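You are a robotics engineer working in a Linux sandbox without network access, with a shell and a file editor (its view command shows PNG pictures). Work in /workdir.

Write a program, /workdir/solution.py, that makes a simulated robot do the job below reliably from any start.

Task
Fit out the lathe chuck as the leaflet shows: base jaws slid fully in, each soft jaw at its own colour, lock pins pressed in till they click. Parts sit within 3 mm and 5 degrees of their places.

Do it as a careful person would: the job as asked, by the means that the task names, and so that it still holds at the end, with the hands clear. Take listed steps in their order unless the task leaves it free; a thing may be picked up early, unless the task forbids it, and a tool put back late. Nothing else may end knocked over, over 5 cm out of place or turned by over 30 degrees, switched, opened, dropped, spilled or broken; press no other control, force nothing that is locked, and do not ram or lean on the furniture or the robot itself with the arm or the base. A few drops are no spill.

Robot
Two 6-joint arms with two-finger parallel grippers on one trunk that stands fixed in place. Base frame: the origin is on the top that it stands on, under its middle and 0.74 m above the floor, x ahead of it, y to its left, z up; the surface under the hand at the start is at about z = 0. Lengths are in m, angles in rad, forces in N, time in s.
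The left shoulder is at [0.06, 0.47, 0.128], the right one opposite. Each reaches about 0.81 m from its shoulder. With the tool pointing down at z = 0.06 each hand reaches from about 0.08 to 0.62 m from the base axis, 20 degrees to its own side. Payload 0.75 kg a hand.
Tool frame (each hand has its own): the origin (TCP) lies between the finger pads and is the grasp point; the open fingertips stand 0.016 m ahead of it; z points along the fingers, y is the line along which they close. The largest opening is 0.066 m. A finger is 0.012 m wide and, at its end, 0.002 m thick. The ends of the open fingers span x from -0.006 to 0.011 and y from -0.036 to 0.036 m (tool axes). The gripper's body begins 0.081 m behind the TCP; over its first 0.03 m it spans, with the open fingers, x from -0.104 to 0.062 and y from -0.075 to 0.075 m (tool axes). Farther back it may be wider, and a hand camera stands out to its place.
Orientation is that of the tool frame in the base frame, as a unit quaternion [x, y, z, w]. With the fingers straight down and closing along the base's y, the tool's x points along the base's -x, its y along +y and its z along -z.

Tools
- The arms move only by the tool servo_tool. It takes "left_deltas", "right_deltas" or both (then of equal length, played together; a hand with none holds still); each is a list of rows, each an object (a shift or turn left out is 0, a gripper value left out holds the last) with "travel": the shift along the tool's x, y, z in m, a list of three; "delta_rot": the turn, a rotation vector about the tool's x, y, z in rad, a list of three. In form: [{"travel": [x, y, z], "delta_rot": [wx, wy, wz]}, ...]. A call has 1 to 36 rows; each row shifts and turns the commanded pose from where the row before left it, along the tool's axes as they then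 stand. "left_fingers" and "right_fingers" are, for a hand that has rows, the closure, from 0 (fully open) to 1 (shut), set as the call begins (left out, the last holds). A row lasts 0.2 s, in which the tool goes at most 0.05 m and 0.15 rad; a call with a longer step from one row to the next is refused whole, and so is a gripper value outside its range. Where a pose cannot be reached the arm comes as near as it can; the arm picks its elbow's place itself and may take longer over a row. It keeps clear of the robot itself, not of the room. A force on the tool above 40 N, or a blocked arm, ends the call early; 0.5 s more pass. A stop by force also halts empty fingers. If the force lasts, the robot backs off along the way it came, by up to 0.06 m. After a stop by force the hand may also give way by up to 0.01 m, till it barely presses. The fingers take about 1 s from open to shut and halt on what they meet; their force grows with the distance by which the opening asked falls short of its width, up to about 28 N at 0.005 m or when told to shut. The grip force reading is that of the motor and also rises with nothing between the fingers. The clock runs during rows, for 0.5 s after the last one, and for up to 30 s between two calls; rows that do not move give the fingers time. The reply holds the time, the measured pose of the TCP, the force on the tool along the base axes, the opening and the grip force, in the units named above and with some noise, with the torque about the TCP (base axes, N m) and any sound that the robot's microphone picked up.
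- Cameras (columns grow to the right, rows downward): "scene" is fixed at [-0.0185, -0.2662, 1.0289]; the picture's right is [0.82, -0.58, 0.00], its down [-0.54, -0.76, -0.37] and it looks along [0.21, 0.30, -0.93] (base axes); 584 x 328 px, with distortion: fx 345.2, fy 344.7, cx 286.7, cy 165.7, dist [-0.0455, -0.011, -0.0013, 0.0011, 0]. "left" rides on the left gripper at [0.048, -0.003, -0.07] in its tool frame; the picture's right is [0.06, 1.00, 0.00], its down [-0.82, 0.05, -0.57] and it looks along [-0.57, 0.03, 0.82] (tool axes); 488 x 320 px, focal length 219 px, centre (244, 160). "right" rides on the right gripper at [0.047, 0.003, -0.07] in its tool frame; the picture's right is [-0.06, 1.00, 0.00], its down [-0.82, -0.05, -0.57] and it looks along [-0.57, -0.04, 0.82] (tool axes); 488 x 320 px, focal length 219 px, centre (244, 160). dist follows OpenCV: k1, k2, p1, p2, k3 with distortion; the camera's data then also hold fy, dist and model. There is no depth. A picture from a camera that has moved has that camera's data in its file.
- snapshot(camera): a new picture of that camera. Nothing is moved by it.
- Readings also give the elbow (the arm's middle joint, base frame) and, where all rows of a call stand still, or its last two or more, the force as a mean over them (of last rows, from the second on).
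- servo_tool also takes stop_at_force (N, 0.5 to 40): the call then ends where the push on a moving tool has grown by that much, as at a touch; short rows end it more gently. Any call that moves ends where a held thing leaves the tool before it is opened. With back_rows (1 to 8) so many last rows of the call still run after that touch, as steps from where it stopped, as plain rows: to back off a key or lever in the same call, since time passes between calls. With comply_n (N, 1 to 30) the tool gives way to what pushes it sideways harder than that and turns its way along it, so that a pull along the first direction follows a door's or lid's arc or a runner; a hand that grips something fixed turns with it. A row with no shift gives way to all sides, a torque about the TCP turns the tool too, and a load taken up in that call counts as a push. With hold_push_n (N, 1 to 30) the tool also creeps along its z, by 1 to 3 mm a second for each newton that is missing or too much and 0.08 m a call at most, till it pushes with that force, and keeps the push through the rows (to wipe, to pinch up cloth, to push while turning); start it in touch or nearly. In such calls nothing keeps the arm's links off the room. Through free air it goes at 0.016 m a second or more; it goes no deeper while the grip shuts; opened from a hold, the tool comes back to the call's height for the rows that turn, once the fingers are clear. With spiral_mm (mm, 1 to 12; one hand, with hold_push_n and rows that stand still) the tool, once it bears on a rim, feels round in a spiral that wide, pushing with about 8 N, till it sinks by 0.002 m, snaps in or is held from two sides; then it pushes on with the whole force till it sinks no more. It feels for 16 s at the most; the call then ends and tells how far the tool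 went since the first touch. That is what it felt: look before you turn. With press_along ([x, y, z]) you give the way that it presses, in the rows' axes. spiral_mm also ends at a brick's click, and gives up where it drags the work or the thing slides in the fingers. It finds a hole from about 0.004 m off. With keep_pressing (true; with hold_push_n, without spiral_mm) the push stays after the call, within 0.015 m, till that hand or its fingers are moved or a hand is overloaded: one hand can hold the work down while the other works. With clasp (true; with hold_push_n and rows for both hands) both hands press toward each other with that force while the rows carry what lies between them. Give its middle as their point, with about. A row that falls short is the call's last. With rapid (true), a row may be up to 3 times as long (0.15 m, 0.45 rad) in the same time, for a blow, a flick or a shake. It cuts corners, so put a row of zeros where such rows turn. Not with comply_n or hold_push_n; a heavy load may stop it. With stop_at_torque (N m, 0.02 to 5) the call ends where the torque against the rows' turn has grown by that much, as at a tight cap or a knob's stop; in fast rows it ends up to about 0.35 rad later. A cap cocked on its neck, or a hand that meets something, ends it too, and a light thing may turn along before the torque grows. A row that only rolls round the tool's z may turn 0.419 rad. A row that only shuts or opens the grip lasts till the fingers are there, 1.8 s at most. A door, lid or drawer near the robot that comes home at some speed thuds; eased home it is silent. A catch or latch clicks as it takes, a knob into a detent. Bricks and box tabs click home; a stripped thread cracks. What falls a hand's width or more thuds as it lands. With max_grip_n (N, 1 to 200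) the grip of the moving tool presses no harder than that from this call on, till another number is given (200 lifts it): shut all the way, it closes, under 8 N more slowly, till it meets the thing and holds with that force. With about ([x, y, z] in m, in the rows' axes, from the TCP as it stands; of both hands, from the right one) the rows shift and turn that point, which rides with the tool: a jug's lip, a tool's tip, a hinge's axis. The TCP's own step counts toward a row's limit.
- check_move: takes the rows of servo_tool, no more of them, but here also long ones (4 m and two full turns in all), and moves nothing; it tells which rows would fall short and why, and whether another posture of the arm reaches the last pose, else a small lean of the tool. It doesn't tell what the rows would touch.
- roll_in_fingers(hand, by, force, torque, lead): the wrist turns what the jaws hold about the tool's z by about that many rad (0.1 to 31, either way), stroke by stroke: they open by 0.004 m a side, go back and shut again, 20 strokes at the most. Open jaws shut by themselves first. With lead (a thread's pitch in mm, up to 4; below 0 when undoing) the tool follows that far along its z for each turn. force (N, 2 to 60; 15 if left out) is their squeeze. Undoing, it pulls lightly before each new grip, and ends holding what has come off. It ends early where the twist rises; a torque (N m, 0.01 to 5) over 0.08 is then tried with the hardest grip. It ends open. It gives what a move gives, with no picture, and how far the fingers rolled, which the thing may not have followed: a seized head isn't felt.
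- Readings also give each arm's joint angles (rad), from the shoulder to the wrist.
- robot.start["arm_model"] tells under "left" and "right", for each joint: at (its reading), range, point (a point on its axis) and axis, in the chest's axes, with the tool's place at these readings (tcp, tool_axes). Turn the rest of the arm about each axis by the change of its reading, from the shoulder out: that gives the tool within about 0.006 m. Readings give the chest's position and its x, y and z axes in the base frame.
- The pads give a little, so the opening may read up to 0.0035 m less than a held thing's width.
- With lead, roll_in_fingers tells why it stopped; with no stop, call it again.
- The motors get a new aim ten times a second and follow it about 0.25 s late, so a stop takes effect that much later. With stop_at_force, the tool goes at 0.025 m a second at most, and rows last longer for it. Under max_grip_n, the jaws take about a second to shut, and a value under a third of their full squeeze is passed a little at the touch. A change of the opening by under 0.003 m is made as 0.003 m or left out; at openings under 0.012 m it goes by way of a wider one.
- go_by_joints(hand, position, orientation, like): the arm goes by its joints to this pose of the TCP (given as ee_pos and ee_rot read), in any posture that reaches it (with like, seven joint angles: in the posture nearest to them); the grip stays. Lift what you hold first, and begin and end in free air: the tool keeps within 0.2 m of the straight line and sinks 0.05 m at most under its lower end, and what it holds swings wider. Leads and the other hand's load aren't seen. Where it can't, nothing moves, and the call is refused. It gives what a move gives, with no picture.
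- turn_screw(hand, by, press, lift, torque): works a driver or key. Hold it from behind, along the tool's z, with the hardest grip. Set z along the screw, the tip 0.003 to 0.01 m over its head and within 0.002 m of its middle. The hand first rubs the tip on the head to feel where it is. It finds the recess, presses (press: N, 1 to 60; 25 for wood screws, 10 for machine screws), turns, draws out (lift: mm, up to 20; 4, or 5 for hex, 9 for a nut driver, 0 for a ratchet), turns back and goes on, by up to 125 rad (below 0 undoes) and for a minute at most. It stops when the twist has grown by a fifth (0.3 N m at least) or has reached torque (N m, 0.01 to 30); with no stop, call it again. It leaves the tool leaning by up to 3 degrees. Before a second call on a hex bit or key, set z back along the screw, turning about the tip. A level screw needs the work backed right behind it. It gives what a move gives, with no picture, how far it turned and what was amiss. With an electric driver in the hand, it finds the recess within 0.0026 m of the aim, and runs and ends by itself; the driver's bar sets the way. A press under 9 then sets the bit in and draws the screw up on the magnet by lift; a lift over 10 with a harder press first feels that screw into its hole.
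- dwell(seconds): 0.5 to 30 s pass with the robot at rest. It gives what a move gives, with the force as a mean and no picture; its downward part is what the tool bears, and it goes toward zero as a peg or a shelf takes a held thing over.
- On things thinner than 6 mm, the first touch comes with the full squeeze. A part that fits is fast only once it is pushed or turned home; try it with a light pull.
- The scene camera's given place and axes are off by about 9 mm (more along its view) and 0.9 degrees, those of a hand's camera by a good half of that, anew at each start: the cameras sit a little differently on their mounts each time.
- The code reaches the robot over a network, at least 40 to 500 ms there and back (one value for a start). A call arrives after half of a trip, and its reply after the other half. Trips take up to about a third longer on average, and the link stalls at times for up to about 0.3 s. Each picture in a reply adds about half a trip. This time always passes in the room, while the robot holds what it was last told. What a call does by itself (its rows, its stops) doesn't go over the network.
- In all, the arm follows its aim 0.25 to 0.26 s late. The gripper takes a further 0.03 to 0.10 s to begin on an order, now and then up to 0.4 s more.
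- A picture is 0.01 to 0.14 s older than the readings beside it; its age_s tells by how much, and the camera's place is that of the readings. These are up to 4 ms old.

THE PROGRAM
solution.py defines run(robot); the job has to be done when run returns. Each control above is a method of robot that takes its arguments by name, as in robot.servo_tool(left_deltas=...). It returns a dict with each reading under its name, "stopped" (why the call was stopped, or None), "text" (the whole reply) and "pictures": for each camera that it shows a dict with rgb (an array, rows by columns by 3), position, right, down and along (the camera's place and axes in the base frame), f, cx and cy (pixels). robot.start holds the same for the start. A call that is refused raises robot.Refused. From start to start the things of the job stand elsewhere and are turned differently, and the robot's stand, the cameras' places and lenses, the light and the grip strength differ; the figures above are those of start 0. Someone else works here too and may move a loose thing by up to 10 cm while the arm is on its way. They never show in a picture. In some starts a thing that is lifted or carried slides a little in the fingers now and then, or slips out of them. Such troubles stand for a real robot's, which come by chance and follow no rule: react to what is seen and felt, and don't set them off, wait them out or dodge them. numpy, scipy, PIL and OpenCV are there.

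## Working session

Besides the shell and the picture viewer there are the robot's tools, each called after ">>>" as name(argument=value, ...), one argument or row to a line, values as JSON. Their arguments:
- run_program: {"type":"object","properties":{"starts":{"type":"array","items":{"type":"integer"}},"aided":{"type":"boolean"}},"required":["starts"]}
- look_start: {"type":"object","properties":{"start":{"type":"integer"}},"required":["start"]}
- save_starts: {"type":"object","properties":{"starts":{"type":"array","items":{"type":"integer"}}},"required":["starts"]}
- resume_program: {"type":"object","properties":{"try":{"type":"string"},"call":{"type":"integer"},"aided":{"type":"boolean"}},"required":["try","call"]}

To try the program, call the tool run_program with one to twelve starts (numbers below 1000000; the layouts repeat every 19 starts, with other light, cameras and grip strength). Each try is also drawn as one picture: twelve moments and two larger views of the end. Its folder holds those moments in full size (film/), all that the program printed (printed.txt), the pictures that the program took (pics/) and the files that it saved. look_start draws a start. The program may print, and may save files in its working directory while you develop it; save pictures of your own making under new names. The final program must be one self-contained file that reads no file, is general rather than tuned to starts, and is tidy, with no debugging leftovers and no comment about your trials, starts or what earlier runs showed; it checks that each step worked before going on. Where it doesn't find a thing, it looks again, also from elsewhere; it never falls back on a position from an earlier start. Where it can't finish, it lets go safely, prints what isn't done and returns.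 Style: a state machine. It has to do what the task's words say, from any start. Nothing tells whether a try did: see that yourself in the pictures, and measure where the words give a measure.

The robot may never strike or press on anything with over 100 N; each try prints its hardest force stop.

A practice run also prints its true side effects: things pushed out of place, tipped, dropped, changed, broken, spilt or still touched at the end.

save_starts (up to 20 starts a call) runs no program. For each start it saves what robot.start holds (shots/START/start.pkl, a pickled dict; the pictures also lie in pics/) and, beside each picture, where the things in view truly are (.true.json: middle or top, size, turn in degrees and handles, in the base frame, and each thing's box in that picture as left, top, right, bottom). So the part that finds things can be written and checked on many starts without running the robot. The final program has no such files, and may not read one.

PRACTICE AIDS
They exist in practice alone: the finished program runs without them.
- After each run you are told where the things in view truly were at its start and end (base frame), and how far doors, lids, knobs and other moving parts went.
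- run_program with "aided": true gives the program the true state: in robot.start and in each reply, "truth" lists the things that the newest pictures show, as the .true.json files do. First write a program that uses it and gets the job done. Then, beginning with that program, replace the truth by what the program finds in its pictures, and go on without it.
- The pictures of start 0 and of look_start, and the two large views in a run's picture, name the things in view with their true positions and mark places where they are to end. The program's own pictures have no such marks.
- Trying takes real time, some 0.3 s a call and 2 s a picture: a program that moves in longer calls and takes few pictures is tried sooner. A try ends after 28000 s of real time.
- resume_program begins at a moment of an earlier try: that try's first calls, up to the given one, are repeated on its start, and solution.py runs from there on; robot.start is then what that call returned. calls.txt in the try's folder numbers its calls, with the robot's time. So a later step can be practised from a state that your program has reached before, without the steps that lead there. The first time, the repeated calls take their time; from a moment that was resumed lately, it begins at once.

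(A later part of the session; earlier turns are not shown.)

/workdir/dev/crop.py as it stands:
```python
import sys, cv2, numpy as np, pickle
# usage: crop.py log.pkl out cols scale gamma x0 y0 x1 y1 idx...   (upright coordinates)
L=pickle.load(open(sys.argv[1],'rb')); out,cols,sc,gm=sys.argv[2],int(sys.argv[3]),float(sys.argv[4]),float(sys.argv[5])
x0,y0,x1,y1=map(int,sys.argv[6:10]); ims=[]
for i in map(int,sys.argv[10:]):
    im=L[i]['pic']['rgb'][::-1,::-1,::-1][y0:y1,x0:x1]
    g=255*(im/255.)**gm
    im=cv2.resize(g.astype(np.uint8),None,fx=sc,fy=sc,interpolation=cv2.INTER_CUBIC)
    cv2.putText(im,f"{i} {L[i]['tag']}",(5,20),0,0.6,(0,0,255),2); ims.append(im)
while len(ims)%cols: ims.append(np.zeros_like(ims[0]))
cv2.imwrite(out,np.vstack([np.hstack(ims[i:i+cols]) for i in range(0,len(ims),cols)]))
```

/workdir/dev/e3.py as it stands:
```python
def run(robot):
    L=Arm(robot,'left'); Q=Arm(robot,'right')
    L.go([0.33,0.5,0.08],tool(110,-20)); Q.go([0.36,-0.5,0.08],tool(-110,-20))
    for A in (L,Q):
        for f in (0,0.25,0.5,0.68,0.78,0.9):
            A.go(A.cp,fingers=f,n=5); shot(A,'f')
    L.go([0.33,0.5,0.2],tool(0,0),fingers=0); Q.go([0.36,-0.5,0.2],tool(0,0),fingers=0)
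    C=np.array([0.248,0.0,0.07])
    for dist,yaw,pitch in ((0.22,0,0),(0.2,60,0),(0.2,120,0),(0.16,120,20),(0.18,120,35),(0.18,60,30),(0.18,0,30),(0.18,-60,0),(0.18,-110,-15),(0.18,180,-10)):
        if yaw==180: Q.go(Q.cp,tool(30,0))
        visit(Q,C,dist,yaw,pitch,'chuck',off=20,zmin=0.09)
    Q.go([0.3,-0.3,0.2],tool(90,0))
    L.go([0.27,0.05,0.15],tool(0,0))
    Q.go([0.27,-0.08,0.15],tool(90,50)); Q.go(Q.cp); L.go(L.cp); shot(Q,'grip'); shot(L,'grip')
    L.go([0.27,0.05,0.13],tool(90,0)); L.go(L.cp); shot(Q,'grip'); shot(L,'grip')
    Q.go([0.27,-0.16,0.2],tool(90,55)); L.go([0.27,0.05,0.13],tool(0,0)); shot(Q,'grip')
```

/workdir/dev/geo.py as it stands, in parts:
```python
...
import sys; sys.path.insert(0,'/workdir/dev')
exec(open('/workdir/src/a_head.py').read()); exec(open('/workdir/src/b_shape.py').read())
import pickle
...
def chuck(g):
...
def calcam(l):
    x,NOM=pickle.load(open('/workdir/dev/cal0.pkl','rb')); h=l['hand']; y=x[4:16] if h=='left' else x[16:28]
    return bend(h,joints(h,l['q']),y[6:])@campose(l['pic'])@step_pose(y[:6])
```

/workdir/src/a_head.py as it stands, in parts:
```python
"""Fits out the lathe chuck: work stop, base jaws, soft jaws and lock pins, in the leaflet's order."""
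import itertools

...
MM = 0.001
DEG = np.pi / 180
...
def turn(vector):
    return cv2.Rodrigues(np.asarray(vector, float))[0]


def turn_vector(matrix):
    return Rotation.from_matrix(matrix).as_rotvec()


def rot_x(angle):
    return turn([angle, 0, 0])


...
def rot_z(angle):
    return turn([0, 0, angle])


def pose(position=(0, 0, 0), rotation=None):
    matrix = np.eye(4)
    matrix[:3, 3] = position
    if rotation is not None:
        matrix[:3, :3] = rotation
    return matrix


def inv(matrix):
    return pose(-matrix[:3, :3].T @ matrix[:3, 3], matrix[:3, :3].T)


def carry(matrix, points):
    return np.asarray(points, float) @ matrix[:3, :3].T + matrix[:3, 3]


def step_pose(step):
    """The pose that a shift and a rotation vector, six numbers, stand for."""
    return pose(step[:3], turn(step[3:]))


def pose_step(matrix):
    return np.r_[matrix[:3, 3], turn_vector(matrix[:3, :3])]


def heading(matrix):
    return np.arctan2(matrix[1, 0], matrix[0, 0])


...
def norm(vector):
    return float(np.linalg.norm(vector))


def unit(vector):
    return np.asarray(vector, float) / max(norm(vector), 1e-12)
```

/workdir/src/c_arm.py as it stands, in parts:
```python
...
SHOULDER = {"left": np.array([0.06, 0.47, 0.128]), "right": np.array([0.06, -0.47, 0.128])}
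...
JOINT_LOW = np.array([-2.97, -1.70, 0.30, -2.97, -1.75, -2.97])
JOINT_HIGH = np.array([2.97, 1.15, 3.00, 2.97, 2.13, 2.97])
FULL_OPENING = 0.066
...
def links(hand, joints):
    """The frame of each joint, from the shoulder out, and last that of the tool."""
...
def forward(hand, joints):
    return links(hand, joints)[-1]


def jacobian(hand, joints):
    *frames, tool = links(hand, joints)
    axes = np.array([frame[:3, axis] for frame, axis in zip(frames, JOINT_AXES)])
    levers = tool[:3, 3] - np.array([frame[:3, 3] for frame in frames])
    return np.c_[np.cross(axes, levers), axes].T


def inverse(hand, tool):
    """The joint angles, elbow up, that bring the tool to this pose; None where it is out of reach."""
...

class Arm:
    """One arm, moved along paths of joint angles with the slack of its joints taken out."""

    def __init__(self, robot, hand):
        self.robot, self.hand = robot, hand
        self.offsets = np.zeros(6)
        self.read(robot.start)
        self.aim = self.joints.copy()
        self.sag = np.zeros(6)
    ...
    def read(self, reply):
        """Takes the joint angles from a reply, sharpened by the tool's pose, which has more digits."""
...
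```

View /workdir/view/a.png

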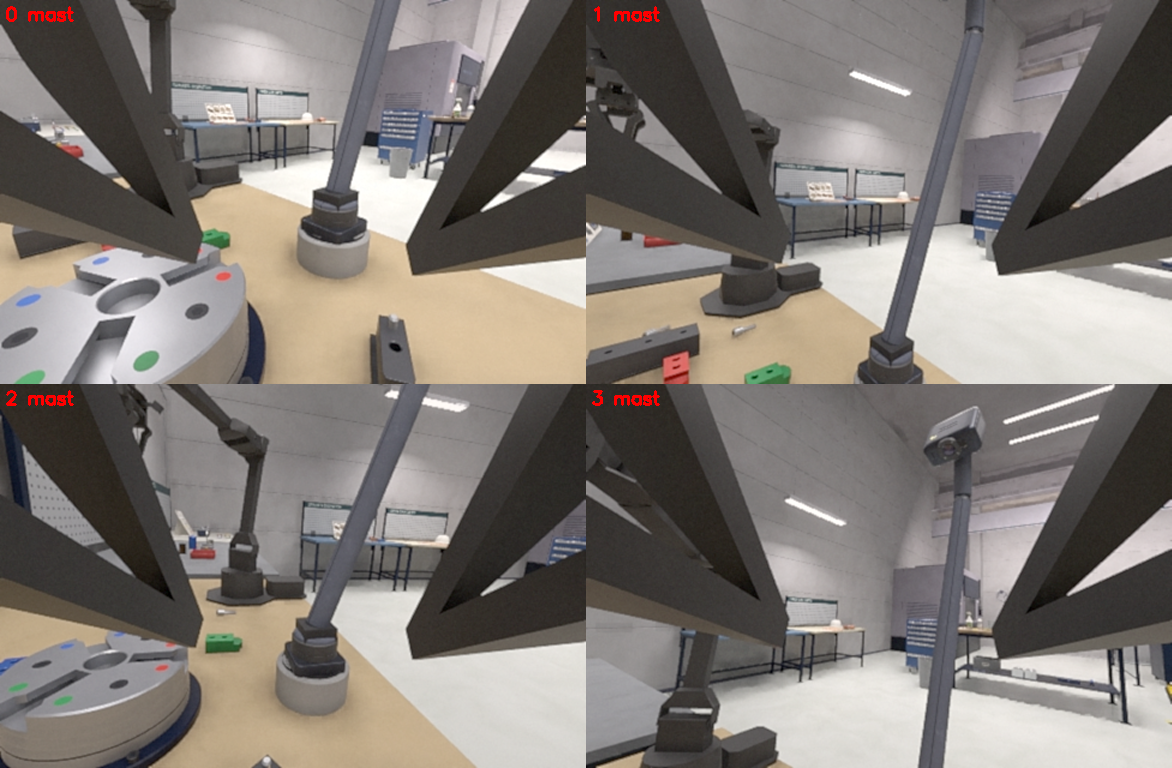

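```bash
cd /workdir; cat > dev/t.py <<'E'
exec(open('/workdir/dev/geo.py').read())
L=pickle.load(open('runs/009_start0/log.pkl','rb'))
def ray(i,u,v,sc=1.2,cols=2,LL=L,k=None):
    k=i if k is None else k
    W,H=round(488*sc),round(320*sc); u=487-((u-W*(k%cols))/sc); v=319-((v-H*(k//cols))/sc); T=calcam(LL[i]); return T[:3,3],T[:3,:3]@unit([(u-C0[0])/F,(v-C0[1])/F,1])
pl=[]
for i,a,b in ((0,(340,190),(378,2)),(1,(895,338),(973,32)),(2,(322,620),(405,388)),(3,(932,764),(963,496))):
    o,d=ray(i,*a); o,e=ray(i,*b); n=unit(np.cross(d,e)); pl.append((n,n@o))
for z in (0.1,0.2,0.4,0.6):
    A=np.array([n[:2] for n,c in pl]); b=np.array([c-n[2]*z for n,c in pl]); x=np.linalg.lstsq(A,b,rcond=None)[0]; print(z,x,A@x-b)
def tri(rs):
    A=sum(np.eye(3)-np.outer(d,d) for o,d in rs); b=sum((np.eye(3)-np.outer(d,d))@o for o,d in rs); return np.linalg.solve(A,b)
print('pole foot',tri([ray(0,340,190),ray(1,895,338),ray(2,322,620)]),'knee',tri([ray(1,973,32),ray(3,963,496)]))
for i,u,v in ((0,297,258),(0,368,262),(0,333,278),(2,276,692),(2,345,698),(2,310,712)):
    o,d=ray(i,u,v); print(o-d*o[2]/d[2])
for i,a,b in((0,(350,100),(371,100)),(2,(350,520),(373,520)),(0,(313,205),(357,205)),(0,(298,238),(368,238))):
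    o,d=ray(i,*a); o,e=ray(i,*b); t=-(o[:2]@d[:2])/(d[:2]@d[:2]); print('width',norm(d-e)*t,'at',o+t*d)
# other gripper
G=pickle.load(open('runs/005_start0/log.pkl','rb'))
for i in (21,23,25): print(G[i]['hand'],calcam(G[i])[:3,3])
E
python3 dev/t.py; tail -12 dev/e3.py; python3 dev/crop.py runs/005_start0/log.pkl view/a.png 2 3 0.5 180 0 400 220 21 25
```

```text
0.1 [-0.006 -0.001] [-0.001  0.001  0.     0.   ]
0.2 [-0.033 -0.   ] [ 0.002 -0.002 -0.    -0.001]
0.4 [-0.087  0.001] [ 0.01  -0.006 -0.001 -0.003]
0.6 [-0.141  0.002] [ 0.017 -0.01  -0.001 -0.005]
pole foot [-0.006 -0.     0.102] knee [-0.152  0.002  0.576]
[ 0.039 -0.032  0.   ]
[-0.027  0.042  0.   ]
[0.039 0.031 0.   ]
[ 0.049 -0.008  0.   ]
[-0.041  0.022  0.   ]
[0.015 0.038 0.   ]
width 0.024014800949790062 at [-0.004  0.006  0.213]
width 0.026365092002308303 at [-0.026  0.013  0.237]
width 0.0581183904555079 at [ 0.02  -0.023  0.078]
width 0.09554846430570477 at [ 0.035 -0.036  0.029]
right [ 0.265 -0.173  0.153]
right [ 0.264 -0.173  0.152]
right [ 0.262 -0.249  0.191]
        for f in (0,0.25,0.5,0.68,0.78,0.9):
            A.go(A.cp,fingers=f,n=5); shot(A,'f')
    L.go([0.33,0.5,0.2],tool(0,0),fingers=0); Q.go([0.36,-0.5,0.2],tool(0,0),fingers=0)
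    C=np.array([0.248,0.0,0.07])
    for dist,yaw,pitch in ((0.22,0,0),(0.2,60,0),(0.2,120,0),(0.16,120,20),(0.18,120,35),(0.18,60,30),(0.18,0,30),(0.18,-60,0),(0.18,-110,-15),(0.18,180,-10)):
        if yaw==180: Q.go(Q.cp,tool(30,0))
        visit(Q,C,dist,yaw,pitch,'chuck',off=20,zmin=0.09)
    Q.go([0.3,-0.3,0.2],tool(90,0))
    L.go([0.27,0.05,0.15],tool(0,0))
    Q.go([0.27,-0.08,0.15],tool(90,50)); Q.go(Q.cp); L.go(L.cp); shot(Q,'grip'); shot(L,'grip')
    L.go([0.27,0.05,0.13],tool(90,0)); L.go(L.cp); shot(Q,'grip'); shot(L,'grip')
    Q.go([0.27,-0.16,0.2],tool(90,55)); L.go([0.27,0.05,0.13],tool(0,0)); shot(Q,'grip')
```

View /workdir/view/a.png

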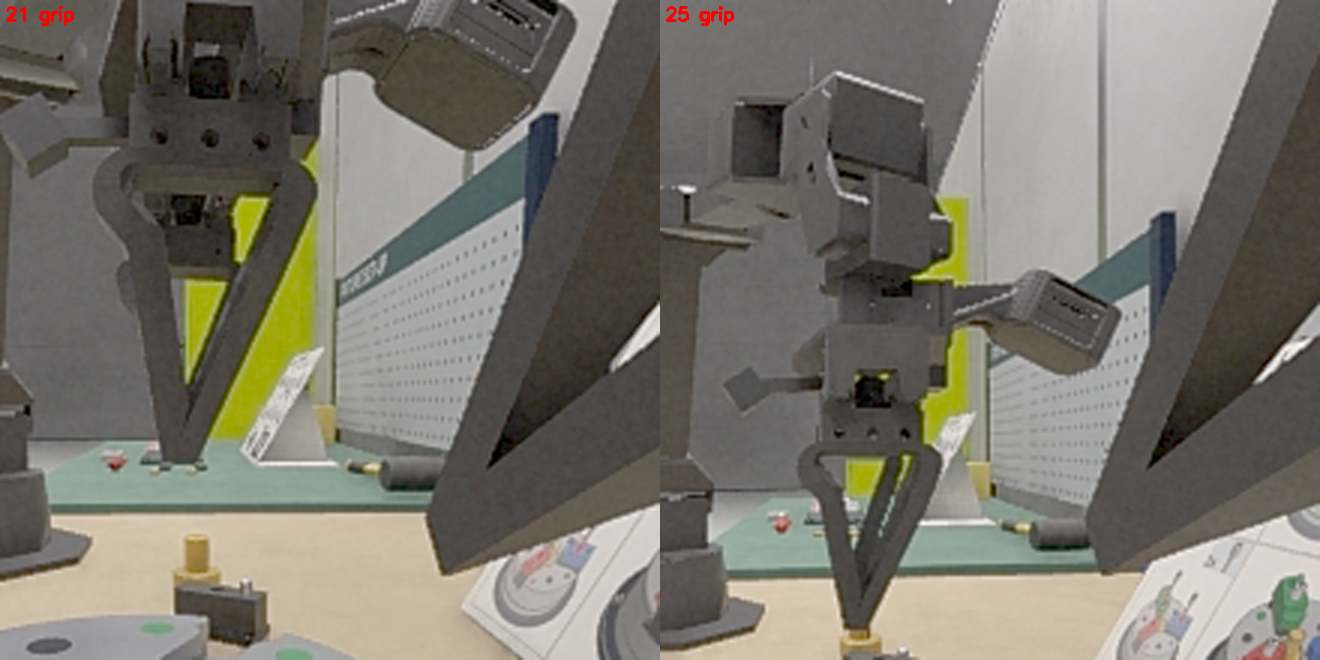

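```bash
cd /workdir; cat > dev/t.py <<'E'
exec(open('/workdir/dev/geo.py').read())
G=pickle.load(open('runs/005_start0/log.pkl','rb'))
def at(i,u,v,Y):
    u=487-((u%660)/3+180); v=319-v/3; T=calcam(G[i]); d=T[:3,:3]@[(u-C0[0])/F,(v-C0[1])/F,1]; return T[:3,3]+d*(Y-T[1,3])/d[1]
for i,tip,pts in ((25,(858,628),[(742,413,0),(724,383,0),(748,366,0),(1082,374,-.02),(1103,360,-.02),(1120,310,-.02),(1035,270,-.02),(990,325,0),(950,285,0),(800,470,-.045),(939,460,-.045),(822,440,-.06),(920,440,-.06),(822,330,-.06),(945,340,-.03),(947,385,-.02),(828,260,-.02),(945,215,-.02),(922,100,-.02),(835,72,-.02),(785,100,0)]),
   (21,(183,461),[(30,177,0),(0,130,0),(40,95,0),(480,148,-.02),(535,105,-.02),(575,20,-.02),(378,85,0),(95,195,-.045),(315,180,-.045)])):
    t=at(i,*tip,0.05-0.034)
    print(i,[tuple((-(at(i,u,v,0.05+y)-t)[[0,2]]/MM+[3.5,16.5]).round().astype(int).tolist()) for u,v,y in pts])
E
python3 dev/t.py
```

```text
25 [(54, -74), (61, -88), (50, -95), (-94, -86), (-103, -92), (-110, -113), (-74, -130), (-60, -111), (-42, -130), (25, -49), (-29, -52), (16, -60), (-20, -60), (15, -100), (-34, -100), (-37, -83), (13, -136), (-37, -154), (-28, -201), (8, -212), (31, -212)]
21 [(52, -72), (62, -87), (48, -97), (-84, -74), (-100, -86), (-110, -109), (-59, -100), (26, -54), (-31, -57)]
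```

```bash
cd /workdir
cat > src/b_shape.py <<'E'


# ---------------------------------------------------------------- shapes

class Shape:
    """Sample points on a thing's edges, and the convex solids that it is made of. Built in mm, kept in m."""

    def __init__(self, spacing=1.5):
        self.spacing = spacing
        self.points, self.tangents = np.zeros((0, 3)), np.zeros((0, 3))
        self.planes, self.offsets, self.firsts = np.zeros((0, 3)), np.zeros(0), []
        self.rods, self.corners = [], []

    def add(self, points, tangents):
        self.points = np.vstack([self.points, points * MM])
        self.tangents = np.vstack([self.tangents, tangents])

    def shares(self, length, least=1):
        count = max(least, round(length / self.spacing))
        return (np.arange(count) + 0.5) / count

    def line(self, start, end):
        span = np.subtract(end, start)
        shares = self.shares(norm(span))
        self.add(start + shares[:, None] * span, np.tile(unit(span), (len(shares), 1)))

    def chain(self, outline, z):
        for start, end in zip(outline, outline[1:]):
            self.line([*start, z], [*end, z])

    def arc(self, x, y, z, radius, start=0.0, end=2 * np.pi):
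        angle = start + self.shares(radius * (end - start), 8) * (end - start)
        cos, sin, zero = np.cos(angle), np.sin(angle), np.zeros(len(angle))
        self.add(np.c_[x + radius * cos, y + radius * sin, z + zero], np.c_[-sin, cos, zero])

    def solid(self, outline, low, high):
        """A convex upright prism; its outline runs counter-clockwise."""
        outline = np.array(outline, float) * MM
        side = np.roll(outline, -1, 0) - outline
        normals = np.c_[side[:, 1], -side[:, 0]] / np.linalg.norm(side, axis=1)[:, None]
        self.firsts.append(len(self.planes))
        self.planes = np.vstack([self.planes, np.c_[normals, np.zeros(len(outline))], [0, 0, 1], [0, 0, -1]])
        self.offsets = np.r_[self.offsets, (normals * outline).sum(1), high * MM, -low * MM]
        self.corners.append(np.array([[*corner, z * MM] for corner in outline for z in (low, high)]))

    def block(self, outline, low, high):
        self.solid(outline, low, high)
        for z in (low, high):
            self.chain(outline + outline[:1], z)
        for corner in outline:
            self.line([*corner, low], [*corner, high])

    def rod(self, x, y, radius, low, high):
        """An upright cylinder, whose outline depends on where it is seen from."""
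        angle = np.arange(20) * np.pi / 10
        self.solid(np.c_[x + radius * np.cos(angle), y + radius * np.sin(angle)], low, high)
        self.rods.append((np.array([x, y]) * MM, radius * MM, (low + self.shares(high - low) * (high - low)) * MM))

    def edges(self, eye):
        """The edge points that an eye at this place sees, and their directions."""
        points, tangents = [self.points], [self.tangents]
        for centre, radius, heights in self.rods:
            away = eye[:2] - centre
            if norm(away) <= radius:
                continue
            for angle in np.arctan2(away[1], away[0]) + np.array([1, -1]) * np.arccos(radius / norm(away)):
                place = centre + radius * np.array([np.cos(angle), np.sin(angle)])
                points.append(np.c_[np.tile(place, (len(heights), 1)), heights])
                tangents.append(np.tile([0.0, 0.0, 1.0], (len(heights), 1)))
        points, tangents = np.vstack(points), np.vstack(tangents)
        seen = ~self.hides(eye, points, -0.25 * MM)
        return points[seen], tangents[seen]

    def hides(self, eye, points, grow):
        """Which of the points lie in or behind a solid."""
        if not self.firsts or not len(points):
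            return np.zeros(len(points), bool)
        rate = (eye - points) @ self.planes.T
        share = (self.offsets + grow - points @ self.planes.T) / np.where(np.abs(rate) < 1e-12, 1e-12, rate)
        inward = rate <= -1e-12
        enter = np.maximum.reduceat(np.where(inward, share, 0.0), self.firsts, axis=1)
        leave = np.minimum.reduceat(np.where(inward, 1.0, share), self.firsts, axis=1)
        return (np.maximum(enter, 0.0) < np.minimum(leave, 1.0)).any(1)

    def gaps(self, points):
        """How far each point is from the nearest solid, at least."""
        return np.maximum.reduceat(points @ self.planes.T - self.offsets, self.firsts, axis=1).min(1)


def turned(outline, angle):
    return [tuple(rot_z(angle)[:2, :2] @ corner) for corner in outline]


def mirrored(half):
    """A counter-clockwise outline from its corners on the +y side, listed from -x to +x."""
    return [(x, -y) for x, y in half] + half[::-1]


# A jaw's frame has x toward its outer end and z up from its foot; the chuck's lies in the middle of its face.
SLOT_ANGLES = (0.0, 120 * DEG, -120 * DEG)
DOT = (62.0, 27.0)
SLOT_DEPTH = 15.9


def chuck_shape():
    shape = Shape(2.5)
    mouth = np.arcsin(16 / 85)
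    for angle in SLOT_ANGLES:
        shape.chain(turned([(82, 16), (71.3, 16), (66, 10.86), (24.2, 10.86), (24.2, -10.86), (66, -10.86),
                            (71.3, -16), (82, -16)], angle), 0)
        for side in (1, -1):
            lip = [(24.2, side * 10.86), (66, side * 10.86), (71.3, side * 16), (24.2, side * 16)]
            shape.solid(turned(lip[::side], angle), -8.07, 0)
            shape.chain(turned(lip[:3], angle), -8.07)
            shape.chain(turned([(83.5, side * 16), (24.2, side * 16)], angle), -SLOT_DEPTH)
            shape.arc(*turned([(DOT[0], side * DOT[1])], angle)[0], 0, 6.1)
        shape.arc(*turned([(58, 0)], angle + 60 * DEG)[0], 0, 7.55)
        start, end = angle + mouth, angle + 120 * DEG - mouth
        shape.arc(0, 0, 0, 83.55, start, end)
        shape.arc(0, 0, -1.65, 85, start, end)
        shape.arc(0, 0, -SLOT_DEPTH, 85, angle - mouth, start)
        rim = [(83.55 * np.cos(step), 83.55 * np.sin(step)) for step in np.linspace(start, end, 10)]
        shape.solid(rim + turned([(24.2, -16)], angle + 120 * DEG) + turned([(24.2, 16)], angle), -SLOT_DEPTH, 0)
    hub = [corner for angle in SLOT_ANGLES for corner in turned([(24.2, -16), (24.2, 16)], angle)]
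    shape.solid(hub, -SLOT_DEPTH, 0)
    shape.arc(0, 0, 0, 20.8)
    shape.rod(0, 0, 85, -58.3, -SLOT_DEPTH)
    shape.rod(0, 0, 99.7, -70, -58.3)
    return shape


def stop_shape():
    shape = Shape()
    shape.rod(0, 0, 19.5, 1.4, 15.6)
    shape.rod(0, 0, 9.73, 15.6, 43.6)
    for z, radius in ((1.4, 19.5), (15.6, 19.5), (43.6, 9.73)):
        shape.arc(0, 0, z, radius)
    return shape


def base_jaw_shape():
    shape = Shape()
    shape.block(mirrored([(-30, 12.2), (-26.7, 15.5), (30, 15.5)]), 0, 7)
    shape.block(mirrored([(-30, 7.7), (-27.2, 10.53), (30, 10.53)]), 7, 29.8)
    shape.arc(-1.7, 0, 29.8, 4.36)
    shape.rod(19.1, 0, 4, 29.8, 38.6)
    shape.arc(19.1, 0, 38.6, 4)
    return shape


def soft_jaw_shape():
    shape = Shape()
    nose = mirrored([(-32, 5), (-28.4, 10.2), (-25, 15), (32, 15)])
    shape.block(mirrored([(-16, 15), (32, 15)]), 15.5, 23.8)
    shape.solid(nose, 0, 15.5)
    shape.chain([(-16, 15)] + nose[5:] + nose[:3] + [(-16, -15)], 15.5)
    shape.chain(nose[5:] + nose[:3], 3.8)
    for side in (15, -15):
        shape.line([-25, side, 0], [32, side, 0])
        for x in (-25, 32):
            shape.line([x, side, 0], [x, side, 15.5])
    shape.line([32, -11, 3.8], [32, 11, 3.8])
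    for x in (-0.77, 20.5):
        shape.arc(x, 0, 23.8, 4.6)
    return shape


def pin_shape():
    """The pin's frame lies under its head, z toward the head."""
    shape = Shape(1.2)
    shape.rod(0, 0, 8, 0, 14.6)
    shape.rod(0, 0, 3.98, -28.3, 0)
    for z, radius in ((0, 8), (14.6, 8), (15.55, 3.8), (-31.3, 2.1)):
        shape.arc(0, 0, z, radius)
    return shape


def stand_shape():
    shape = Shape(2.5)
    shape.block(mirrored([(-21.85, 68), (21.85, 68)]), 0, 38.7)
    for y in (-46, 0, 46):
        shape.arc(0, y, 38.7, 4.5)
    return shape


def leaflet_shape():
    """A tent card; its frame has x away from the robot, y downward and z along the ridge."""
    shape = Shape(8)
    shape.block([(-96.5, 0), (0, -265), (96.5, 0)], -210, 210)
    return shape


def post_shape(*stages):
    shape = Shape(10)
    for radius, low, high in stages:
        shape.rod(0, 0, radius, low, high)
    return shape


# ---------------------------------------------------------------- the gripper, in its own frame

FINGER_TIP = np.array([[8.8, 0, 16.5], [-1.7, 0, 16.5]])
FINGER_STAGES = ((16.5, -1.7, 8.8, 0.0, 2.5), (-11.5, -11.2, 14.4, 2.7, 13.1), (-55.0, -31.0, 26.0, 5.0, 24.0))
GRIPPER_BOXES = (((-37, -75, -100), (20, 75, -62)), ((20, -12, -97), (62, 12, -71)),
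                 ((-104, -24, -132), (-60, 24, -86)), ((-37, -42, -215), (25, 42, -100)))


def finger_points(opening, side, spacing):
    """Points on the outside of one finger."""
    stages = np.array(FINGER_STAGES)[::-1]
    points = []
    for z in np.r_[np.arange(16.5, -12, -spacing), np.linspace(-11.5, -55, 5)]:
        low, high, inner, outer = (np.interp(z, stages[:, 0], stages[:, column]) for column in range(1, 5))
        points += [(x, side * y, z) for x in (low, (low + high) / 2, high) for y in (inner, outer)]
    return np.array(points) * MM + [0, side * opening / 2, 0]


def finger_outline(opening):
    """The fingers' edges that the hand's camera sees against what lies behind them."""
    shape = Shape()
    for side in (1, -1):
        near, far, far_up, near_up = np.vstack([FINGER_TIP, [-11.2, 2.7, -11.5], [14.4, 13.1, -11.5]]) \
            * [1, side, 1] + [0, side * opening / MM / 2, 0]
        shape.line(near, far)
        shape.line(far, far_up)
        shape.line(near, near_up)
    return shape


def body_points():
    points = [(x, y, z) for x, z in ((-88, -81), (-111, -112)) for y in (-24, 0, 24)]
    for low, high in GRIPPER_BOXES:
        axes = [np.linspace(start, end, 2 + (end - start) // 28) for start, end in zip(low, high)]
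        points += [point for point in itertools.product(*axes) if np.any(np.equal(point, low) | np.equal(point, high))]
    return np.array(points) * MM


GRIPPER_BODY = body_points()


@functools.lru_cache(maxsize=None)
def gripper_points(opening_mm):
    return np.vstack([finger_points(opening_mm * MM, side, 4.0) for side in (1, -1)] + [GRIPPER_BODY])
E
sed -i 's/^import itertools/import functools\nimport itertools/' src/a_head.py
python3 - <<'E'
import re
s=open('/workdir/src/a_head.py').read()
s=s.replace('''def turn_vector(matrix):
    return Rotation.from_matrix(matrix).as_rotvec()
''','''def turn_vector(matrix):
    sine = np.array([matrix[2, 1] - matrix[1, 2], matrix[0, 2] - matrix[2, 0], matrix[1, 0] - matrix[0, 1]]) / 2
    cosine = (np.trace(matrix) - 1) / 2
    if cosine < -0.9:
        return Rotation.from_matrix(matrix).as_rotvec()
    return unit(sine) * np.arctan2(norm(sine), cosine)
''')
open('/workdir/src/a_head.py','w').write(s)
exec(s); exec(open('/workdir/src/b_shape.py').read())
print(len(gripper_points(30)),len(chuck_shape().points),len(chuck_shape().planes))
import pickle; print(pickle.load(open('/workdir/dev/mount0.pkl','rb'))); print(pickle.load(open('/workdir/dev/cal0.pkl','rb'))[0].round(4))
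E
```

```text
370 1018 130
{'left': array([[ 5.60161490e-02, -8.17529383e-01, -5.73156086e-01,
         3.68907628e-02],
       [ 9.98396714e-01,  4.11875375e-02,  3.88276728e-02,
         7.47196019e-04],
       [-8.13587557e-03, -5.74412130e-01,  8.18525817e-01,
        -6.65552986e-02],
       [ 0.00000000e+00,  0.00000000e+00,  0.00000000e+00,
         1.00000000e+00]]), 'right': array([[-0.04999689, -0.82152077, -0.56798233,  0.0515831 ],
       [ 0.99872382, -0.03705607, -0.03431577,  0.0065523 ],
       [ 0.00714393, -0.56897317,  0.82232505, -0.07498724],
       [ 0.        ,  0.        ,  0.        ,  1.        ]])}
[ 0.2458 -0.0033  0.068  -0.0046  0.0028  0.0058  0.0135 -0.0009  0.0061
  0.      0.0132  0.0036 -0.0013 -0.0479 -0.0157 -0.0198  0.0038 -0.0014
 -0.0031  0.0079 -0.0038 -0.0053  0.0051 -0.0024  0.0126 -0.04   -0.0074
 -0.0113]
```

```bash
cd /workdir; python3 - <<'E'
s=open('src/c_arm.py').read()
s=s[:s.index('class Arm:')]+'''def allowed(joints):
    """Inside the joints' ranges, and away from the stretched wrist."""
    return joints is not None and np.all((joints > JOINT_LOW) & (joints < JOINT_HIGH)) and joints[4] > 0.3


def shifted(frame, shift):
    return pose(shift) @ frame


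def camera_pose(picture):
    left, _, right = np.linalg.svd(np.array([picture["right"], picture["down"], picture["along"]]).T)
    return pose(picture["position"], left @ right)


class Arm:
    """One arm. Its joints lag within a band of slack around their aim, which every move allows for."""

    def __init__(self, robot, hand):
        self.robot, self.hand = robot, hand
        self.side = 1 if hand == "left" else -1
        self.offsets = np.zeros(6)
        self.read(robot.start)
        self.mount = inv(self.tool) @ camera_pose(robot.start["pictures"][hand])
        self.aim = self.reading.copy()
        self.sag, self.doubt = np.zeros(6), (0.3 * DEG) ** 2
        self.load = self.hold = None

    @property
    def joints(self):
        return self.reading + self.offsets

    @property
    def tool(self):
        return forward(self.hand, self.joints)

    def read(self, reply):
        """Takes the joint angles from a reply, sharpened by the tool's pose, which has more digits."""
        signs = np.array([-self.side, 1, 1, -self.side, 1, -self.side])
        joints = np.array(reply[self.hand + "_joint angles"])[[0, 1, 3, 4, 5, 6]] * signs
        tool = forward(self.hand, joints)
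        rotation = Rotation.from_quat(reply[self.hand + "_ee_rot"]).as_matrix()
        miss = np.r_[reply[self.hand + "_ee_pos"] - tool[:3, 3], turn_vector(rotation @ tool[:3, :3].T)]
        weights = 1 / np.repeat([0.12 * MM, 0.001], 3)
        system = np.vstack([jacobian(self.hand, joints) * weights[:, None], np.eye(6) / 0.0005])
        self.reading = joints + np.linalg.lstsq(system, np.r_[miss * weights, np.zeros(6)], rcond=None)[0]
        self.opening = reply[self.hand + "_gripper_width"]
        self.reply = reply

    def rows(self, aims):
        """Rows of servo_tool that lead the command through these joint angles."""
        rows = []
        for aim in aims:
            whole = pose_step(inv(forward(self.hand, self.aim)) @ forward(self.hand, aim))
            count = 1 + int(max(norm(whole[:3]) / 0.045, norm(whole[3:]) / 0.135))
            poses = [forward(self.hand, between) for between in np.linspace(self.aim, aim, count + 1)]
            for before, after in zip(poses, poses[1:]):
                step = pose_step(inv(before) @ after)
                rows.append({"travel": step[:3].tolist(), "delta_rot": step[3:].tolist()})
            self.aim = np.array(aim)
        return rows

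    def send(self, aims, opening=None, **options):
        """Plays the aims, and tells whether all of them were played."""
        rows = self.rows(aims)
        if opening is not None:
            options[self.hand + "_fingers"] = float(np.clip(1 - opening / FULL_OPENING, 0, 1))
        for first in range(0, len(rows), 36):
            self.read(self.robot.servo_tool(**{self.hand + "_deltas": rows[first:first + 36]}, **options))
            if self.reply["stopped"]:
                self.aim, self.doubt = self.reading.copy(), (0.5 * DEG) ** 2
                return False
        return True

    def slack(self, joints):
        radius = norm((links(self.hand, joints)[4][:3, 3] - SHOULDER[self.hand])[:2])
        return np.array([0.11, max(1.62 * radius, 0.35), 0.45, 0.16, 0.13, 0.16]) * DEG

    def follow(self, path, opening=None, free=True, **options):
        """Goes along a path of joint angles. In free air, what is left over at its end tells how the joints sag."""
        path = np.vstack([self.joints, path])
        index = np.arange(1, len(path))
        trend = path[np.minimum(index + 1, len(path) - 1)] - path[np.maximum(index - 2, 0)]
        leads = np.clip(trend / (0.08 * DEG), -1, 1) * [self.slack(joints) for joints in path[1:]]
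        aims = path[1:] - self.offsets - self.sag
        done = self.send([*(aims + leads), aims[-1] + leads[-1], aims[-1]], opening, **options)
        self.doubt += (0.04 * DEG) ** 2 + (0.008 * min(np.abs(path[-1] - path[0]).max(), 1.0)) ** 2
        if done and free:
            gain = self.doubt / (self.doubt + (0.15 * DEG) ** 2)
            self.sag = self.sag + gain * np.clip(self.joints - path[-1], -2 * DEG, 2 * DEG)
            self.doubt *= 1 - gain
        return done

    def line_path(self, start, goal, step):
        shift, twist = goal[:3, 3] - start[:3, 3], turn_vector(start[:3, :3].T @ goal[:3, :3])
        count = 1 + int(max(norm(shift), 0.15 * norm(twist)) / step)
        path = [inverse(self.hand, pose(start[:3, 3] + share * shift, start[:3, :3] @ turn(share * twist)))
                for share in np.arange(1, count + 1) / count]
        return [joints for joints in path if joints is not None] or [self.joints]

    def line(self, goal, step=12 * MM, **options):
        """Takes the tool straight to a pose, by so much a row."""
        return self.follow(self.line_path(self.tool, goal, step), **options)

    def settle(self, goal, within, tries=4):
        """Corrects until the tool is that near to the pose."""
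        for _ in range(tries):
            miss = pose_step(inv(goal) @ self.tool)
            if norm(miss[:3]) < within and norm(miss[3:]) < 10 * within:
                return
            self.line(goal)

    def set_opening(self, opening, **options):
        self.send([self.aim] * 5, opening, **options)
'''
open('src/c_arm.py','w').write(s)
E
cat > src/d_view.py <<'E'


# ---------------------------------------------------------------- seeing

def sample(image, pixels):
    return cv2.remap(image, np.float32(pixels), None, cv2.INTER_LINEAR, borderMode=cv2.BORDER_REPLICATE)


class View:
    """A picture of a hand's camera, with the place that it was taken from."""

    def __init__(self, arm, picture):
        self.arm, self.reading, self.opening = arm, arm.reading.copy(), arm.opening
        self.rgb = cv2.GaussianBlur(np.float32(picture["rgb"]) / 255, (0, 0), 0.6)
        self.tones = np.sqrt(self.rgb)
        self.focal, self.centre = picture["f"], np.array([picture["cx"], picture["cy"]]) - 0.5
        self.size = np.array(self.rgb.shape[1::-1])
        self.register()

    def register(self):
        """Places the camera by the arm's present calibration, and marks what the fingers cover."""
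        self.tool = forward(self.arm.hand, self.reading + self.arm.offsets)
        self.camera = self.tool @ self.arm.mount
        fingers = self.paint([finger_points(self.opening, side, 7.0) for side in (1, -1)], self.tool)
        self.fingers = cv2.dilate(fingers, np.ones((5, 5), np.uint8)) > 0

    def project(self, points, frame=np.eye(4)):
        local = carry(inv(self.camera) @ frame, points)
        return local[..., :2] / np.maximum(local[..., 2:], 5 * MM) * self.focal + self.centre

    def ground(self, pixels, height):
        """Where the rays through these pixels meet a level plane."""
        rays = np.insert((np.asarray(pixels) - self.centre) / self.focal, 2, 1.0, axis=-1) @ self.camera[:3, :3].T
        return self.camera[:3, 3] + rays * (height - self.camera[2, 3]) / np.minimum(rays[..., 2:], -0.01)

    def open_at(self, pixels):
        """Which pixels lie in the picture and beside the fingers."""
        inside = np.all((pixels > 1) & (pixels < self.size - 2), axis=-1)
        column, row = np.moveaxis(np.clip(np.round(pixels), 0, self.size - 1).astype(int), -1, 0)
        return inside & ~self.fingers[row, column]

    def paint(self, solids, frame):
        """The pixels that convex solids, given by their corners, cover."""
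        mask = np.zeros(self.rgb.shape[:2], np.uint8)
        for corners in solids:
            hull = cv2.convexHull(np.int32(np.round(np.clip(self.project(corners, frame), -4000, 4000) * 8)))
            cv2.fillConvexPoly(mask, hull, 1, shift=3)
        return mask

    def outline(self, shape, frame, others=(), masked=True):
        """The edge points of a shape that show in the picture: in its own frame, as pixels, and their normals."""
        eye = self.camera[:3, 3]
        points, tangents = shape.edges(carry(inv(frame), eye))
        pixels = self.project(points, frame)
        along = self.project(points + 0.1 * MM * tangents, frame) - pixels
        length = np.linalg.norm(along, axis=1)
        shown = (length > 0.02) & (self.open_at(pixels) if masked else True)
        for other in others:
            local = inv(other.pose)
            shown[shown] = ~other.shape.hides(carry(local, eye), carry(local @ frame, points[shown]), 0.5 * MM)
        return points[shown], pixels[shown], along[shown, ::-1] * [-1, 1] / length[shown, None]

    def nearest_edges(self, pixels, normals, reach):
        """How far along each normal the likeliest edge lies, and how clear it is, from 0 to 1."""
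        steps = np.arange(-reach - 1, reach + 1.01, 0.25)
        line = pixels[:, None] + steps[:, None] * normals[:, None]
        aside = (normals[:, ::-1] * [1, -1])[:, None]
        profile = sum(sample(self.tones, line + shift * aside) for shift in (-1, 0, 1)) / 3
        slope, steps = np.linalg.norm(profile[:, 4:] - profile[:, :-4], axis=2), steps[3:-3]
        before, middle, after = slope[:, :-2], slope[:, 1:-1], slope[:, 2:]
        nearness = np.exp(-0.5 * (1.5 * steps / reach) ** 2)
        merit = np.where((middle >= before) & (middle > after), np.minimum(middle, 0.1) * nearness, 0)
        best = np.arange(len(pixels)), merit.argmax(1)
        bend = np.minimum(before[best] - 2 * middle[best] + after[best], -1e-9)
        distances = steps[best[1]] + 0.125 * np.clip((before[best] - after[best]) / bend, -1, 1)
        return distances, np.clip((middle[best] - 0.008) / 0.04, 0, 1) * (merit[best] > 0)

    def fit(self, shape, start, spread, reaches, others=(), prior=None, masked=True):
        """Lays a shape's edges on the picture's. It may leave the prior pose by about spread, in its own axes."""
        frame, prior = start, start if prior is None else prior
        for reach in reaches:
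            points, pixels, normals = self.outline(shape, frame, others, masked)
            if len(points) < 6:
                break
            distances, clearness = self.nearest_edges(pixels, normals, reach)
            targets = (pixels * normals).sum(1) + distances
            for _ in range(3):
                seen = inv(self.camera) @ frame
                local = carry(seen, points)
                flat = (local[:, :2] * normals).sum(1) / local[:, 2]
                misses = targets - self.focal * flat - normals @ self.centre
                rates = (np.c_[normals, -flat] * self.focal / local[:, 2:]) @ seen[:3, :3]
                rates = np.c_[rates, np.cross(points, rates)]
                weights = 0.6 * clearness / (1 + (misses / (0.3 * reach)) ** 2)
                system = rates.T * weights @ rates + np.diag(1 / spread ** 2)
                pull = rates.T @ (weights * misses) - pose_step(inv(prior) @ frame) / spread ** 2
                frame = frame @ step_pose(np.linalg.solve(system, pull))
        return frame

    def support(self, shape, frame, others=(), masked=True):
        """The share of a shape's visible edge points that have an edge of the picture on them, and their number."""
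        points, pixels, normals = self.outline(shape, frame, others, masked)
        if len(points) < 6:
            return 0.0, 0
        distances, clearness = self.nearest_edges(pixels, normals, 2)
        return float(np.mean(clearness * np.exp(-0.5 * (distances / 0.7) ** 2))), len(points)

    def best_shifts(self, shape, frame, steps, count, blur, others=(), masked=True):
        """Of many steps from a pose, the poses whose edges lie best on the picture's."""
        points, _, normals = self.outline(shape, frame, others, masked)
        if len(points) < 6:
            return [frame]
        points, normals = points[::1 + len(points) // 150], normals[::1 + len(points) // 150]
        smooth = cv2.GaussianBlur(self.tones, (0, 0), blur)
        turns = Rotation.from_rotvec(steps[:, 3:]).as_matrix()
        pixels = self.project(points @ turns.transpose(0, 2, 1) + steps[:, None, :3], frame)
        slope = np.linalg.norm(sample(smooth, pixels + blur * normals) - sample(smooth, pixels - blur * normals), axis=2)
        merit = np.minimum(slope, 0.15) * (self.open_at(pixels) if masked else 1)
        return [frame @ step_pose(steps[index]) for index in np.argsort(-merit.sum(1))[:count]]


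def spreads(shift_mm, turn_deg):
    return np.r_[np.broadcast_to(shift_mm, 3) * MM, np.broadcast_to(turn_deg, 3) * DEG]


def grid(*axes):
    return np.array(list(itertools.product(*axes)), float)


def blobs(mask):
    """The middle and the area of each patch in a mask."""
    _, _, stats, middles = cv2.connectedComponentsWithStats(np.uint8(mask))
    return middles[1:], stats[1:, cv2.CC_STAT_AREA]


# ---------------------------------------------------------------- the chuck and the calibration

CHUCK = chuck_shape()
CHUCK_HEIGHT = 0.070
COLOURS = ("red", "green", "blue")


def tint(rgb, colour):
    """How far a colour's channel stands out from the other two, as a share of the brightest."""
    own = COLOURS.index(colour)
    return (rgb[..., own] - np.delete(rgb, own, axis=-1).max(-1)) / (rgb.max(-1) + 0.03)


def find_dots(view):
    """For each colour, the pixels of patches that have about a dot's size if they lie on the chuck's face."""
    dots = {}
    for colour in COLOURS:
        middles, areas = blobs(tint(view.rgb, colour) > (0.3 if colour == "red" else 0.15))
        across, down = (view.ground(middles + step, CHUCK_HEIGHT) - view.ground(middles, CHUCK_HEIGHT)
                        for step in np.eye(2))
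        areas = areas * np.linalg.norm(np.cross(across, down), axis=1) / MM ** 2
        dots[colour] = middles[(areas > 35) & (areas < 260)]
    return dots


def dot_matches(view, dots, frame, slots):
    """The chuck's dots that have a patch of their colour near them, and these patches."""
    matches = []
    for colour, side in itertools.product(COLOURS, (1, -1)):
        dot = rot_z(slots[colour]) @ [DOT[0] * MM, side * DOT[1] * MM, 0]
        if len(dots[colour]):
            gaps = np.linalg.norm(view.ground(dots[colour], CHUCK_HEIGHT) - carry(frame, dot), axis=1)
            if gaps.min() < 18 * MM:
                matches.append((dot, dots[colour][gaps.argmin()]))
    return matches


def find_chuck(view):
    """The chuck's pose, x along the red slot, and the angle of each colour's slot; None if it is not seen."""
    dots, best = find_dots(view), ([], None, None)
    for colour, order in itertools.product(COLOURS, (1, -1)):
        slots = {name: order * angle for name, angle in zip(COLOURS, SLOT_ANGLES)}
        for first, second in itertools.permutations(view.ground(dots[colour], CHUCK_HEIGHT), 2):
            if abs(norm(first - second) - 2 * DOT[1] * MM) < 14 * MM:
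                outward = np.cross(unit(first - second), [0, 0, 1])
                frame = pose((first + second) / 2 - DOT[0] * MM * outward,
                             rot_z(np.arctan2(outward[1], outward[0]) - slots[colour]))
                best = max(best, (dot_matches(view, dots, frame, slots), frame, slots), key=lambda tried: len(tried[0]))
    matches, frame, slots = best
    if len(matches) < 4:
        return None
    points, pixels = (np.array(column) for column in zip(*matches))
    spread = spreads(30, 5)
    step = least_squares(lambda step: np.r_[(view.project(points, frame @ step_pose(step)) - pixels).ravel(),
                                            0.5 * step / spread], np.zeros(6), x_scale=spread, loss="soft_l1").x
    frame = view.fit(CHUCK, frame @ step_pose(step), spread, (4, 3, 2, 1.5, 1.5))
    return (frame, slots) if view.support(CHUCK, frame)[0] > 0.3 else None


def find_mount(view):
    """The camera's pose on the gripper, from the fingers' edges, and how well they are seen."""
    shape = finger_outline(view.opening)
    span = np.arange(-18, 19, 2) * MM
    starts = view.best_shifts(shape, view.tool, grid(span, span, span, [0], [0], [0]), 6, 2.5, masked=False)
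    fits = [view.fit(shape, start, spreads(10, 0.5), (5, 3, 2, 1.5), masked=False) for start in starts]
    merit, tool = max(((view.support(shape, fit, masked=False)[0], fit) for fit in fits), key=lambda pair: pair[0])
    return inv(tool) @ view.camera, merit


def calibrate(sightings, chuck):
    """Sets the arms' joint offsets and camera mounts from views of the chuck, and gives the chuck's pose."""
    arms = list(dict.fromkeys(view.arm for view, _ in sightings))
    mount_spread, view_spread = spreads(0.5, 0.25), spreads(0.4, 0.2)

    def unpack(values):
        frame = pose((values[0], values[1], CHUCK_HEIGHT), rot_z(values[2]))
        return frame, dict(zip(arms, values[3:].reshape(-1, 2, 6)))

    def misses(values):
        frame, own = unpack(values)
        rows = [np.r_[offsets / (2 * DEG), step / mount_spread] for offsets, step in own.values()]
        for view, seen in sightings:
            offsets, step = own[view.arm]
            tool = forward(view.arm.hand, view.reading + offsets)
            rows.append(pose_step(inv(frame) @ tool @ step_pose(step) @ view.arm.finger_mount @ seen) / view_spread)
        return np.concatenate(rows)

    start = np.r_[chuck[:2, 3], heading(chuck), np.concatenate([np.r_[arm.offsets, np.zeros(6)] for arm in arms])]
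    values = least_squares(misses, start, x_scale=0.01).x
    frame, own = unpack(least_squares(misses, values, x_scale=0.01, loss="soft_l1", f_scale=1.5).x)
    for arm, (offsets, step) in own.items():
        arm.offsets, arm.mount = offsets, step_pose(step) @ arm.finger_mount
    return frame
E
cat > dev/off.py <<'E'
# offline helpers: loads the src parts
import glob,pickle,json,sys,time
for _f in sorted(glob.glob('/workdir/src/[a-z]_*.py')): exec(compile(open(_f).read(),_f,'exec'))
np.set_printoptions(precision=2, suppress=True, linewidth=190)
class FakeRobot:
    def __init__(s,start): s.start=start
def arms_of(start):
    r=FakeRobot(start); return {h:Arm(r,h) for h in ('left','right')}
def shot(n): return pickle.load(open(f'/workdir/shots/{n}/start.pkl','rb'))
def draw(v,items=(),sc=2,box=None,gm=0.8,text='',mask=False,at=None):
    im=(255*np.clip(v.rgb[:,:,::-1],0,1)**gm).astype(np.uint8); im=cv2.resize(im,None,fx=sc,fy=sc,interpolation=cv2.INTER_CUBIC); c=None
    if mask:
        for k in cv2.findContours(np.uint8(v.fingers),cv2.RETR_LIST,cv2.CHAIN_APPROX_NONE)[0]: cv2.polylines(im,[np.int32((k+.5)*sc)],True,(255,0,255),1)
    for it,col in zip(items,itertools.cycle([(0,255,0),(0,255,255),(255,0,255),(255,255,0)])):
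        s,T=it[:2]; _,uv,_=v.outline(s,T,it[2] if len(it)>2 else (),masked=len(s.firsts)>0); uv=(uv+.5)*sc-.5
        for u in uv:
            if np.abs(u).max()<1e4: cv2.circle(im,(int(u[0]*16),int(u[1]*16)),12,col,-1,cv2.LINE_AA,4)
        if c is None and len(uv): c=(uv.min(0)+uv.max(0))/2
    if box:
        c=np.array(im.shape[1::-1])/2 if c is None else c
        if at is not None: c=v.project(at)*sc
        c=np.clip(c,box/2,np.array(im.shape[1::-1])-box/2); im=im[int(c[1]-box/2):int(c[1]-box/2)+box,int(c[0]-box/2):int(c[0]-box/2)+box]
    im=im[::-1,::-1].copy(); cv2.putText(im,text,(3,14),0,0.5,(0,0,255),1,cv2.LINE_AA); return im
def sheet(ims,cols,out='/workdir/view/a.png'):
    ims=list(ims)
    while len(ims)%cols: ims.append(np.zeros_like(ims[0]))
    cv2.imwrite(out,np.vstack([np.hstack(ims[i:i+cols]) for i in range(0,len(ims),cols)]))
E
cat > dev/t.py <<'E'
exec(open('/workdir/dev/off.py').read())
ims=[]
for n in range(19):
    st=shot(n); A=arms_of(st); out=''
    for h,a in A.items():
        v=View(a,st['pictures'][h]); t=time.time(); m,merit=find_mount(v); d=pose_step(m@inv(a.mount)); t=time.time()-t
        out+=f' | {h[0]} {(m[:3,3]-a.mount[:3,3])/MM} {d[3:]/DEG} {merit:.2f}'
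        a.mount=m; v.register(); c=find_chuck(v)
        if c: out+=f' ch {c[0][:3,3]/MM} {v.support(CHUCK,c[0])[0]:.2f}'
        if n in (1,4,7): ims.append(draw(v,[(finger_outline(v.opening),v.tool)]+([(CHUCK,c[0])] if c else []),1,mask=True,text=str(n)))
    print(n,out)
print(t); sheet(ims,3)
E
python3 dev/t.py
```

```text
0  | l [-12.42   2.91   7.58] [-0.17 -0.18  0.26] 0.94 ch [252.95   7.74  66.9 ] 0.75 | r [ 2.93  3.73 -1.43] [ 0.43  0.01 -0.58] 0.97
1  | l [ 6.11  4.08 -1.42] [ 0.18 -0.23 -0.27] 0.97 | r [-2.61 -0.91 -0.55] [-0.06 -0.06 -0.08] 0.95
2  | l [-6.37  3.96  3.41] [ 0.08 -0.05 -0.27] 0.96 ch [290.73  57.26  69.56] 0.79 | r [ 4.72  2.04 -3.66] [-0.01 -0.46  0.13] 0.94
3  | l [ 4.87 -2.73  0.29] [-0.1  -0.23  0.18] 0.97 | r [-5.44  1.94 -0.92] [-0.09 -0.21  0.39] 0.96
4  | l [10.   -0.21 -4.27] [-0.12 -0.05  0.14] 0.96 | r [ 0.11 -2.66 -1.21] [-0.04 -0.26  0.18] 0.96
5  | l [-4.73  0.86 10.71] [ 0.09 -0.43 -0.09] 0.93 | r [-7.07 -2.96  2.63] [ 0.24 -0.17  0.09] 0.94 ch [328.22 -62.07  61.2 ] 0.83
6  | l [ 0.01 -1.46  0.86] [ 0.11 -0.22 -0.29] 0.95 ch [298.8   57.98  69.57] 0.76 | r [-4.88  6.99  8.33] [-0.12 -0.34  0.48] 0.96
7  | l [ 2.85  1.36 -1.87] [-0.16 -0.09  0.23] 0.94 | r [ 4.5   1.96 -5.73] [ 0.24  0.07 -0.18] 0.98
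8  | l [ 4.02 -0.47  0.8 ] [-0.29 -0.02  0.2 ] 0.97 ch [297.44  16.01  69.86] 0.72 | r [-4.81 -7.44 -1.69] [ 0.19 -0.43 -0.08] 0.94
9  | l [ 3.06  0.74 -1.95] [-0.24 -0.12  0.22] 0.95 | r [-12.44   1.95   8.36] [ 0.05 -0.1   0.04] 0.91
10  | l [ 0.63 -4.54 -1.97] [-0.14  0.06  0.25] 0.95 ch [306.43  54.54  64.95] 0.81 | r [0.93 0.13 2.68] [-0.26 -0.05  0.7 ] 0.95
11  | l [-2.48  1.06  2.25] [-0.3  -0.21  0.24] 0.95 ch [289.24  49.05  70.47] 0.80 | r [0.39 1.64 2.49] [-0.05 -0.18  0.28] 0.95
12  | l [-3.21  2.51  2.1 ] [ 0.15 -0.05 -0.59] 0.97 ch [303.94  47.43  65.04] 0.74 | r [ 0.09 -3.32 -6.21] [-0.09 -0.38  0.18] 0.97
13  | l [-0.11 -6.63 -1.99] [-0.35 -0.25  0.42] 0.93 | r [  2.3   -4.81 -15.72] [ 0.41  0.03 -0.8 ] 0.67
14  | l [-7.82 -2.38  9.55] [ 0.07 -0.11 -0.28] 0.93 ch [296.3   49.66  70.26] 0.67 | r [-2.01  2.3  10.78] [ 0.13 -0.48 -0.02] 0.96
15  | l [-1.12  2.8  -0.77] [ 0.24 -0.36 -0.33] 0.88 | r [1.54 3.26 9.94] [-0.2  -0.14  0.26] 0.97 ch [329.13 -53.18  69.1 ] 0.75
16  | l [-1.49  2.49  6.38] [ 0.02 -0.35 -0.24] 0.93 ch [305.29   5.31  63.61] 0.79 | r [-0.87  1.48 -1.04] [-0.07 -0.26  0.32] 0.97
17  | l [ 1.16 -0.8  -3.53] [ 0.08 -0.3   0.07] 0.94 ch [299.7  108.84  68.45] 0.86 | r [-4.03 -5.12 -0.95] [ 0.08 -0.16 -0.05] 0.94
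18  | l [-3.57  6.62 14.39] [-0.07 -0.22 -0.12] 0.95 | r [-0.22 -2.54 -2.27] [-0.01 -0.27  0.13] 0.95
0.10324788093566895
```

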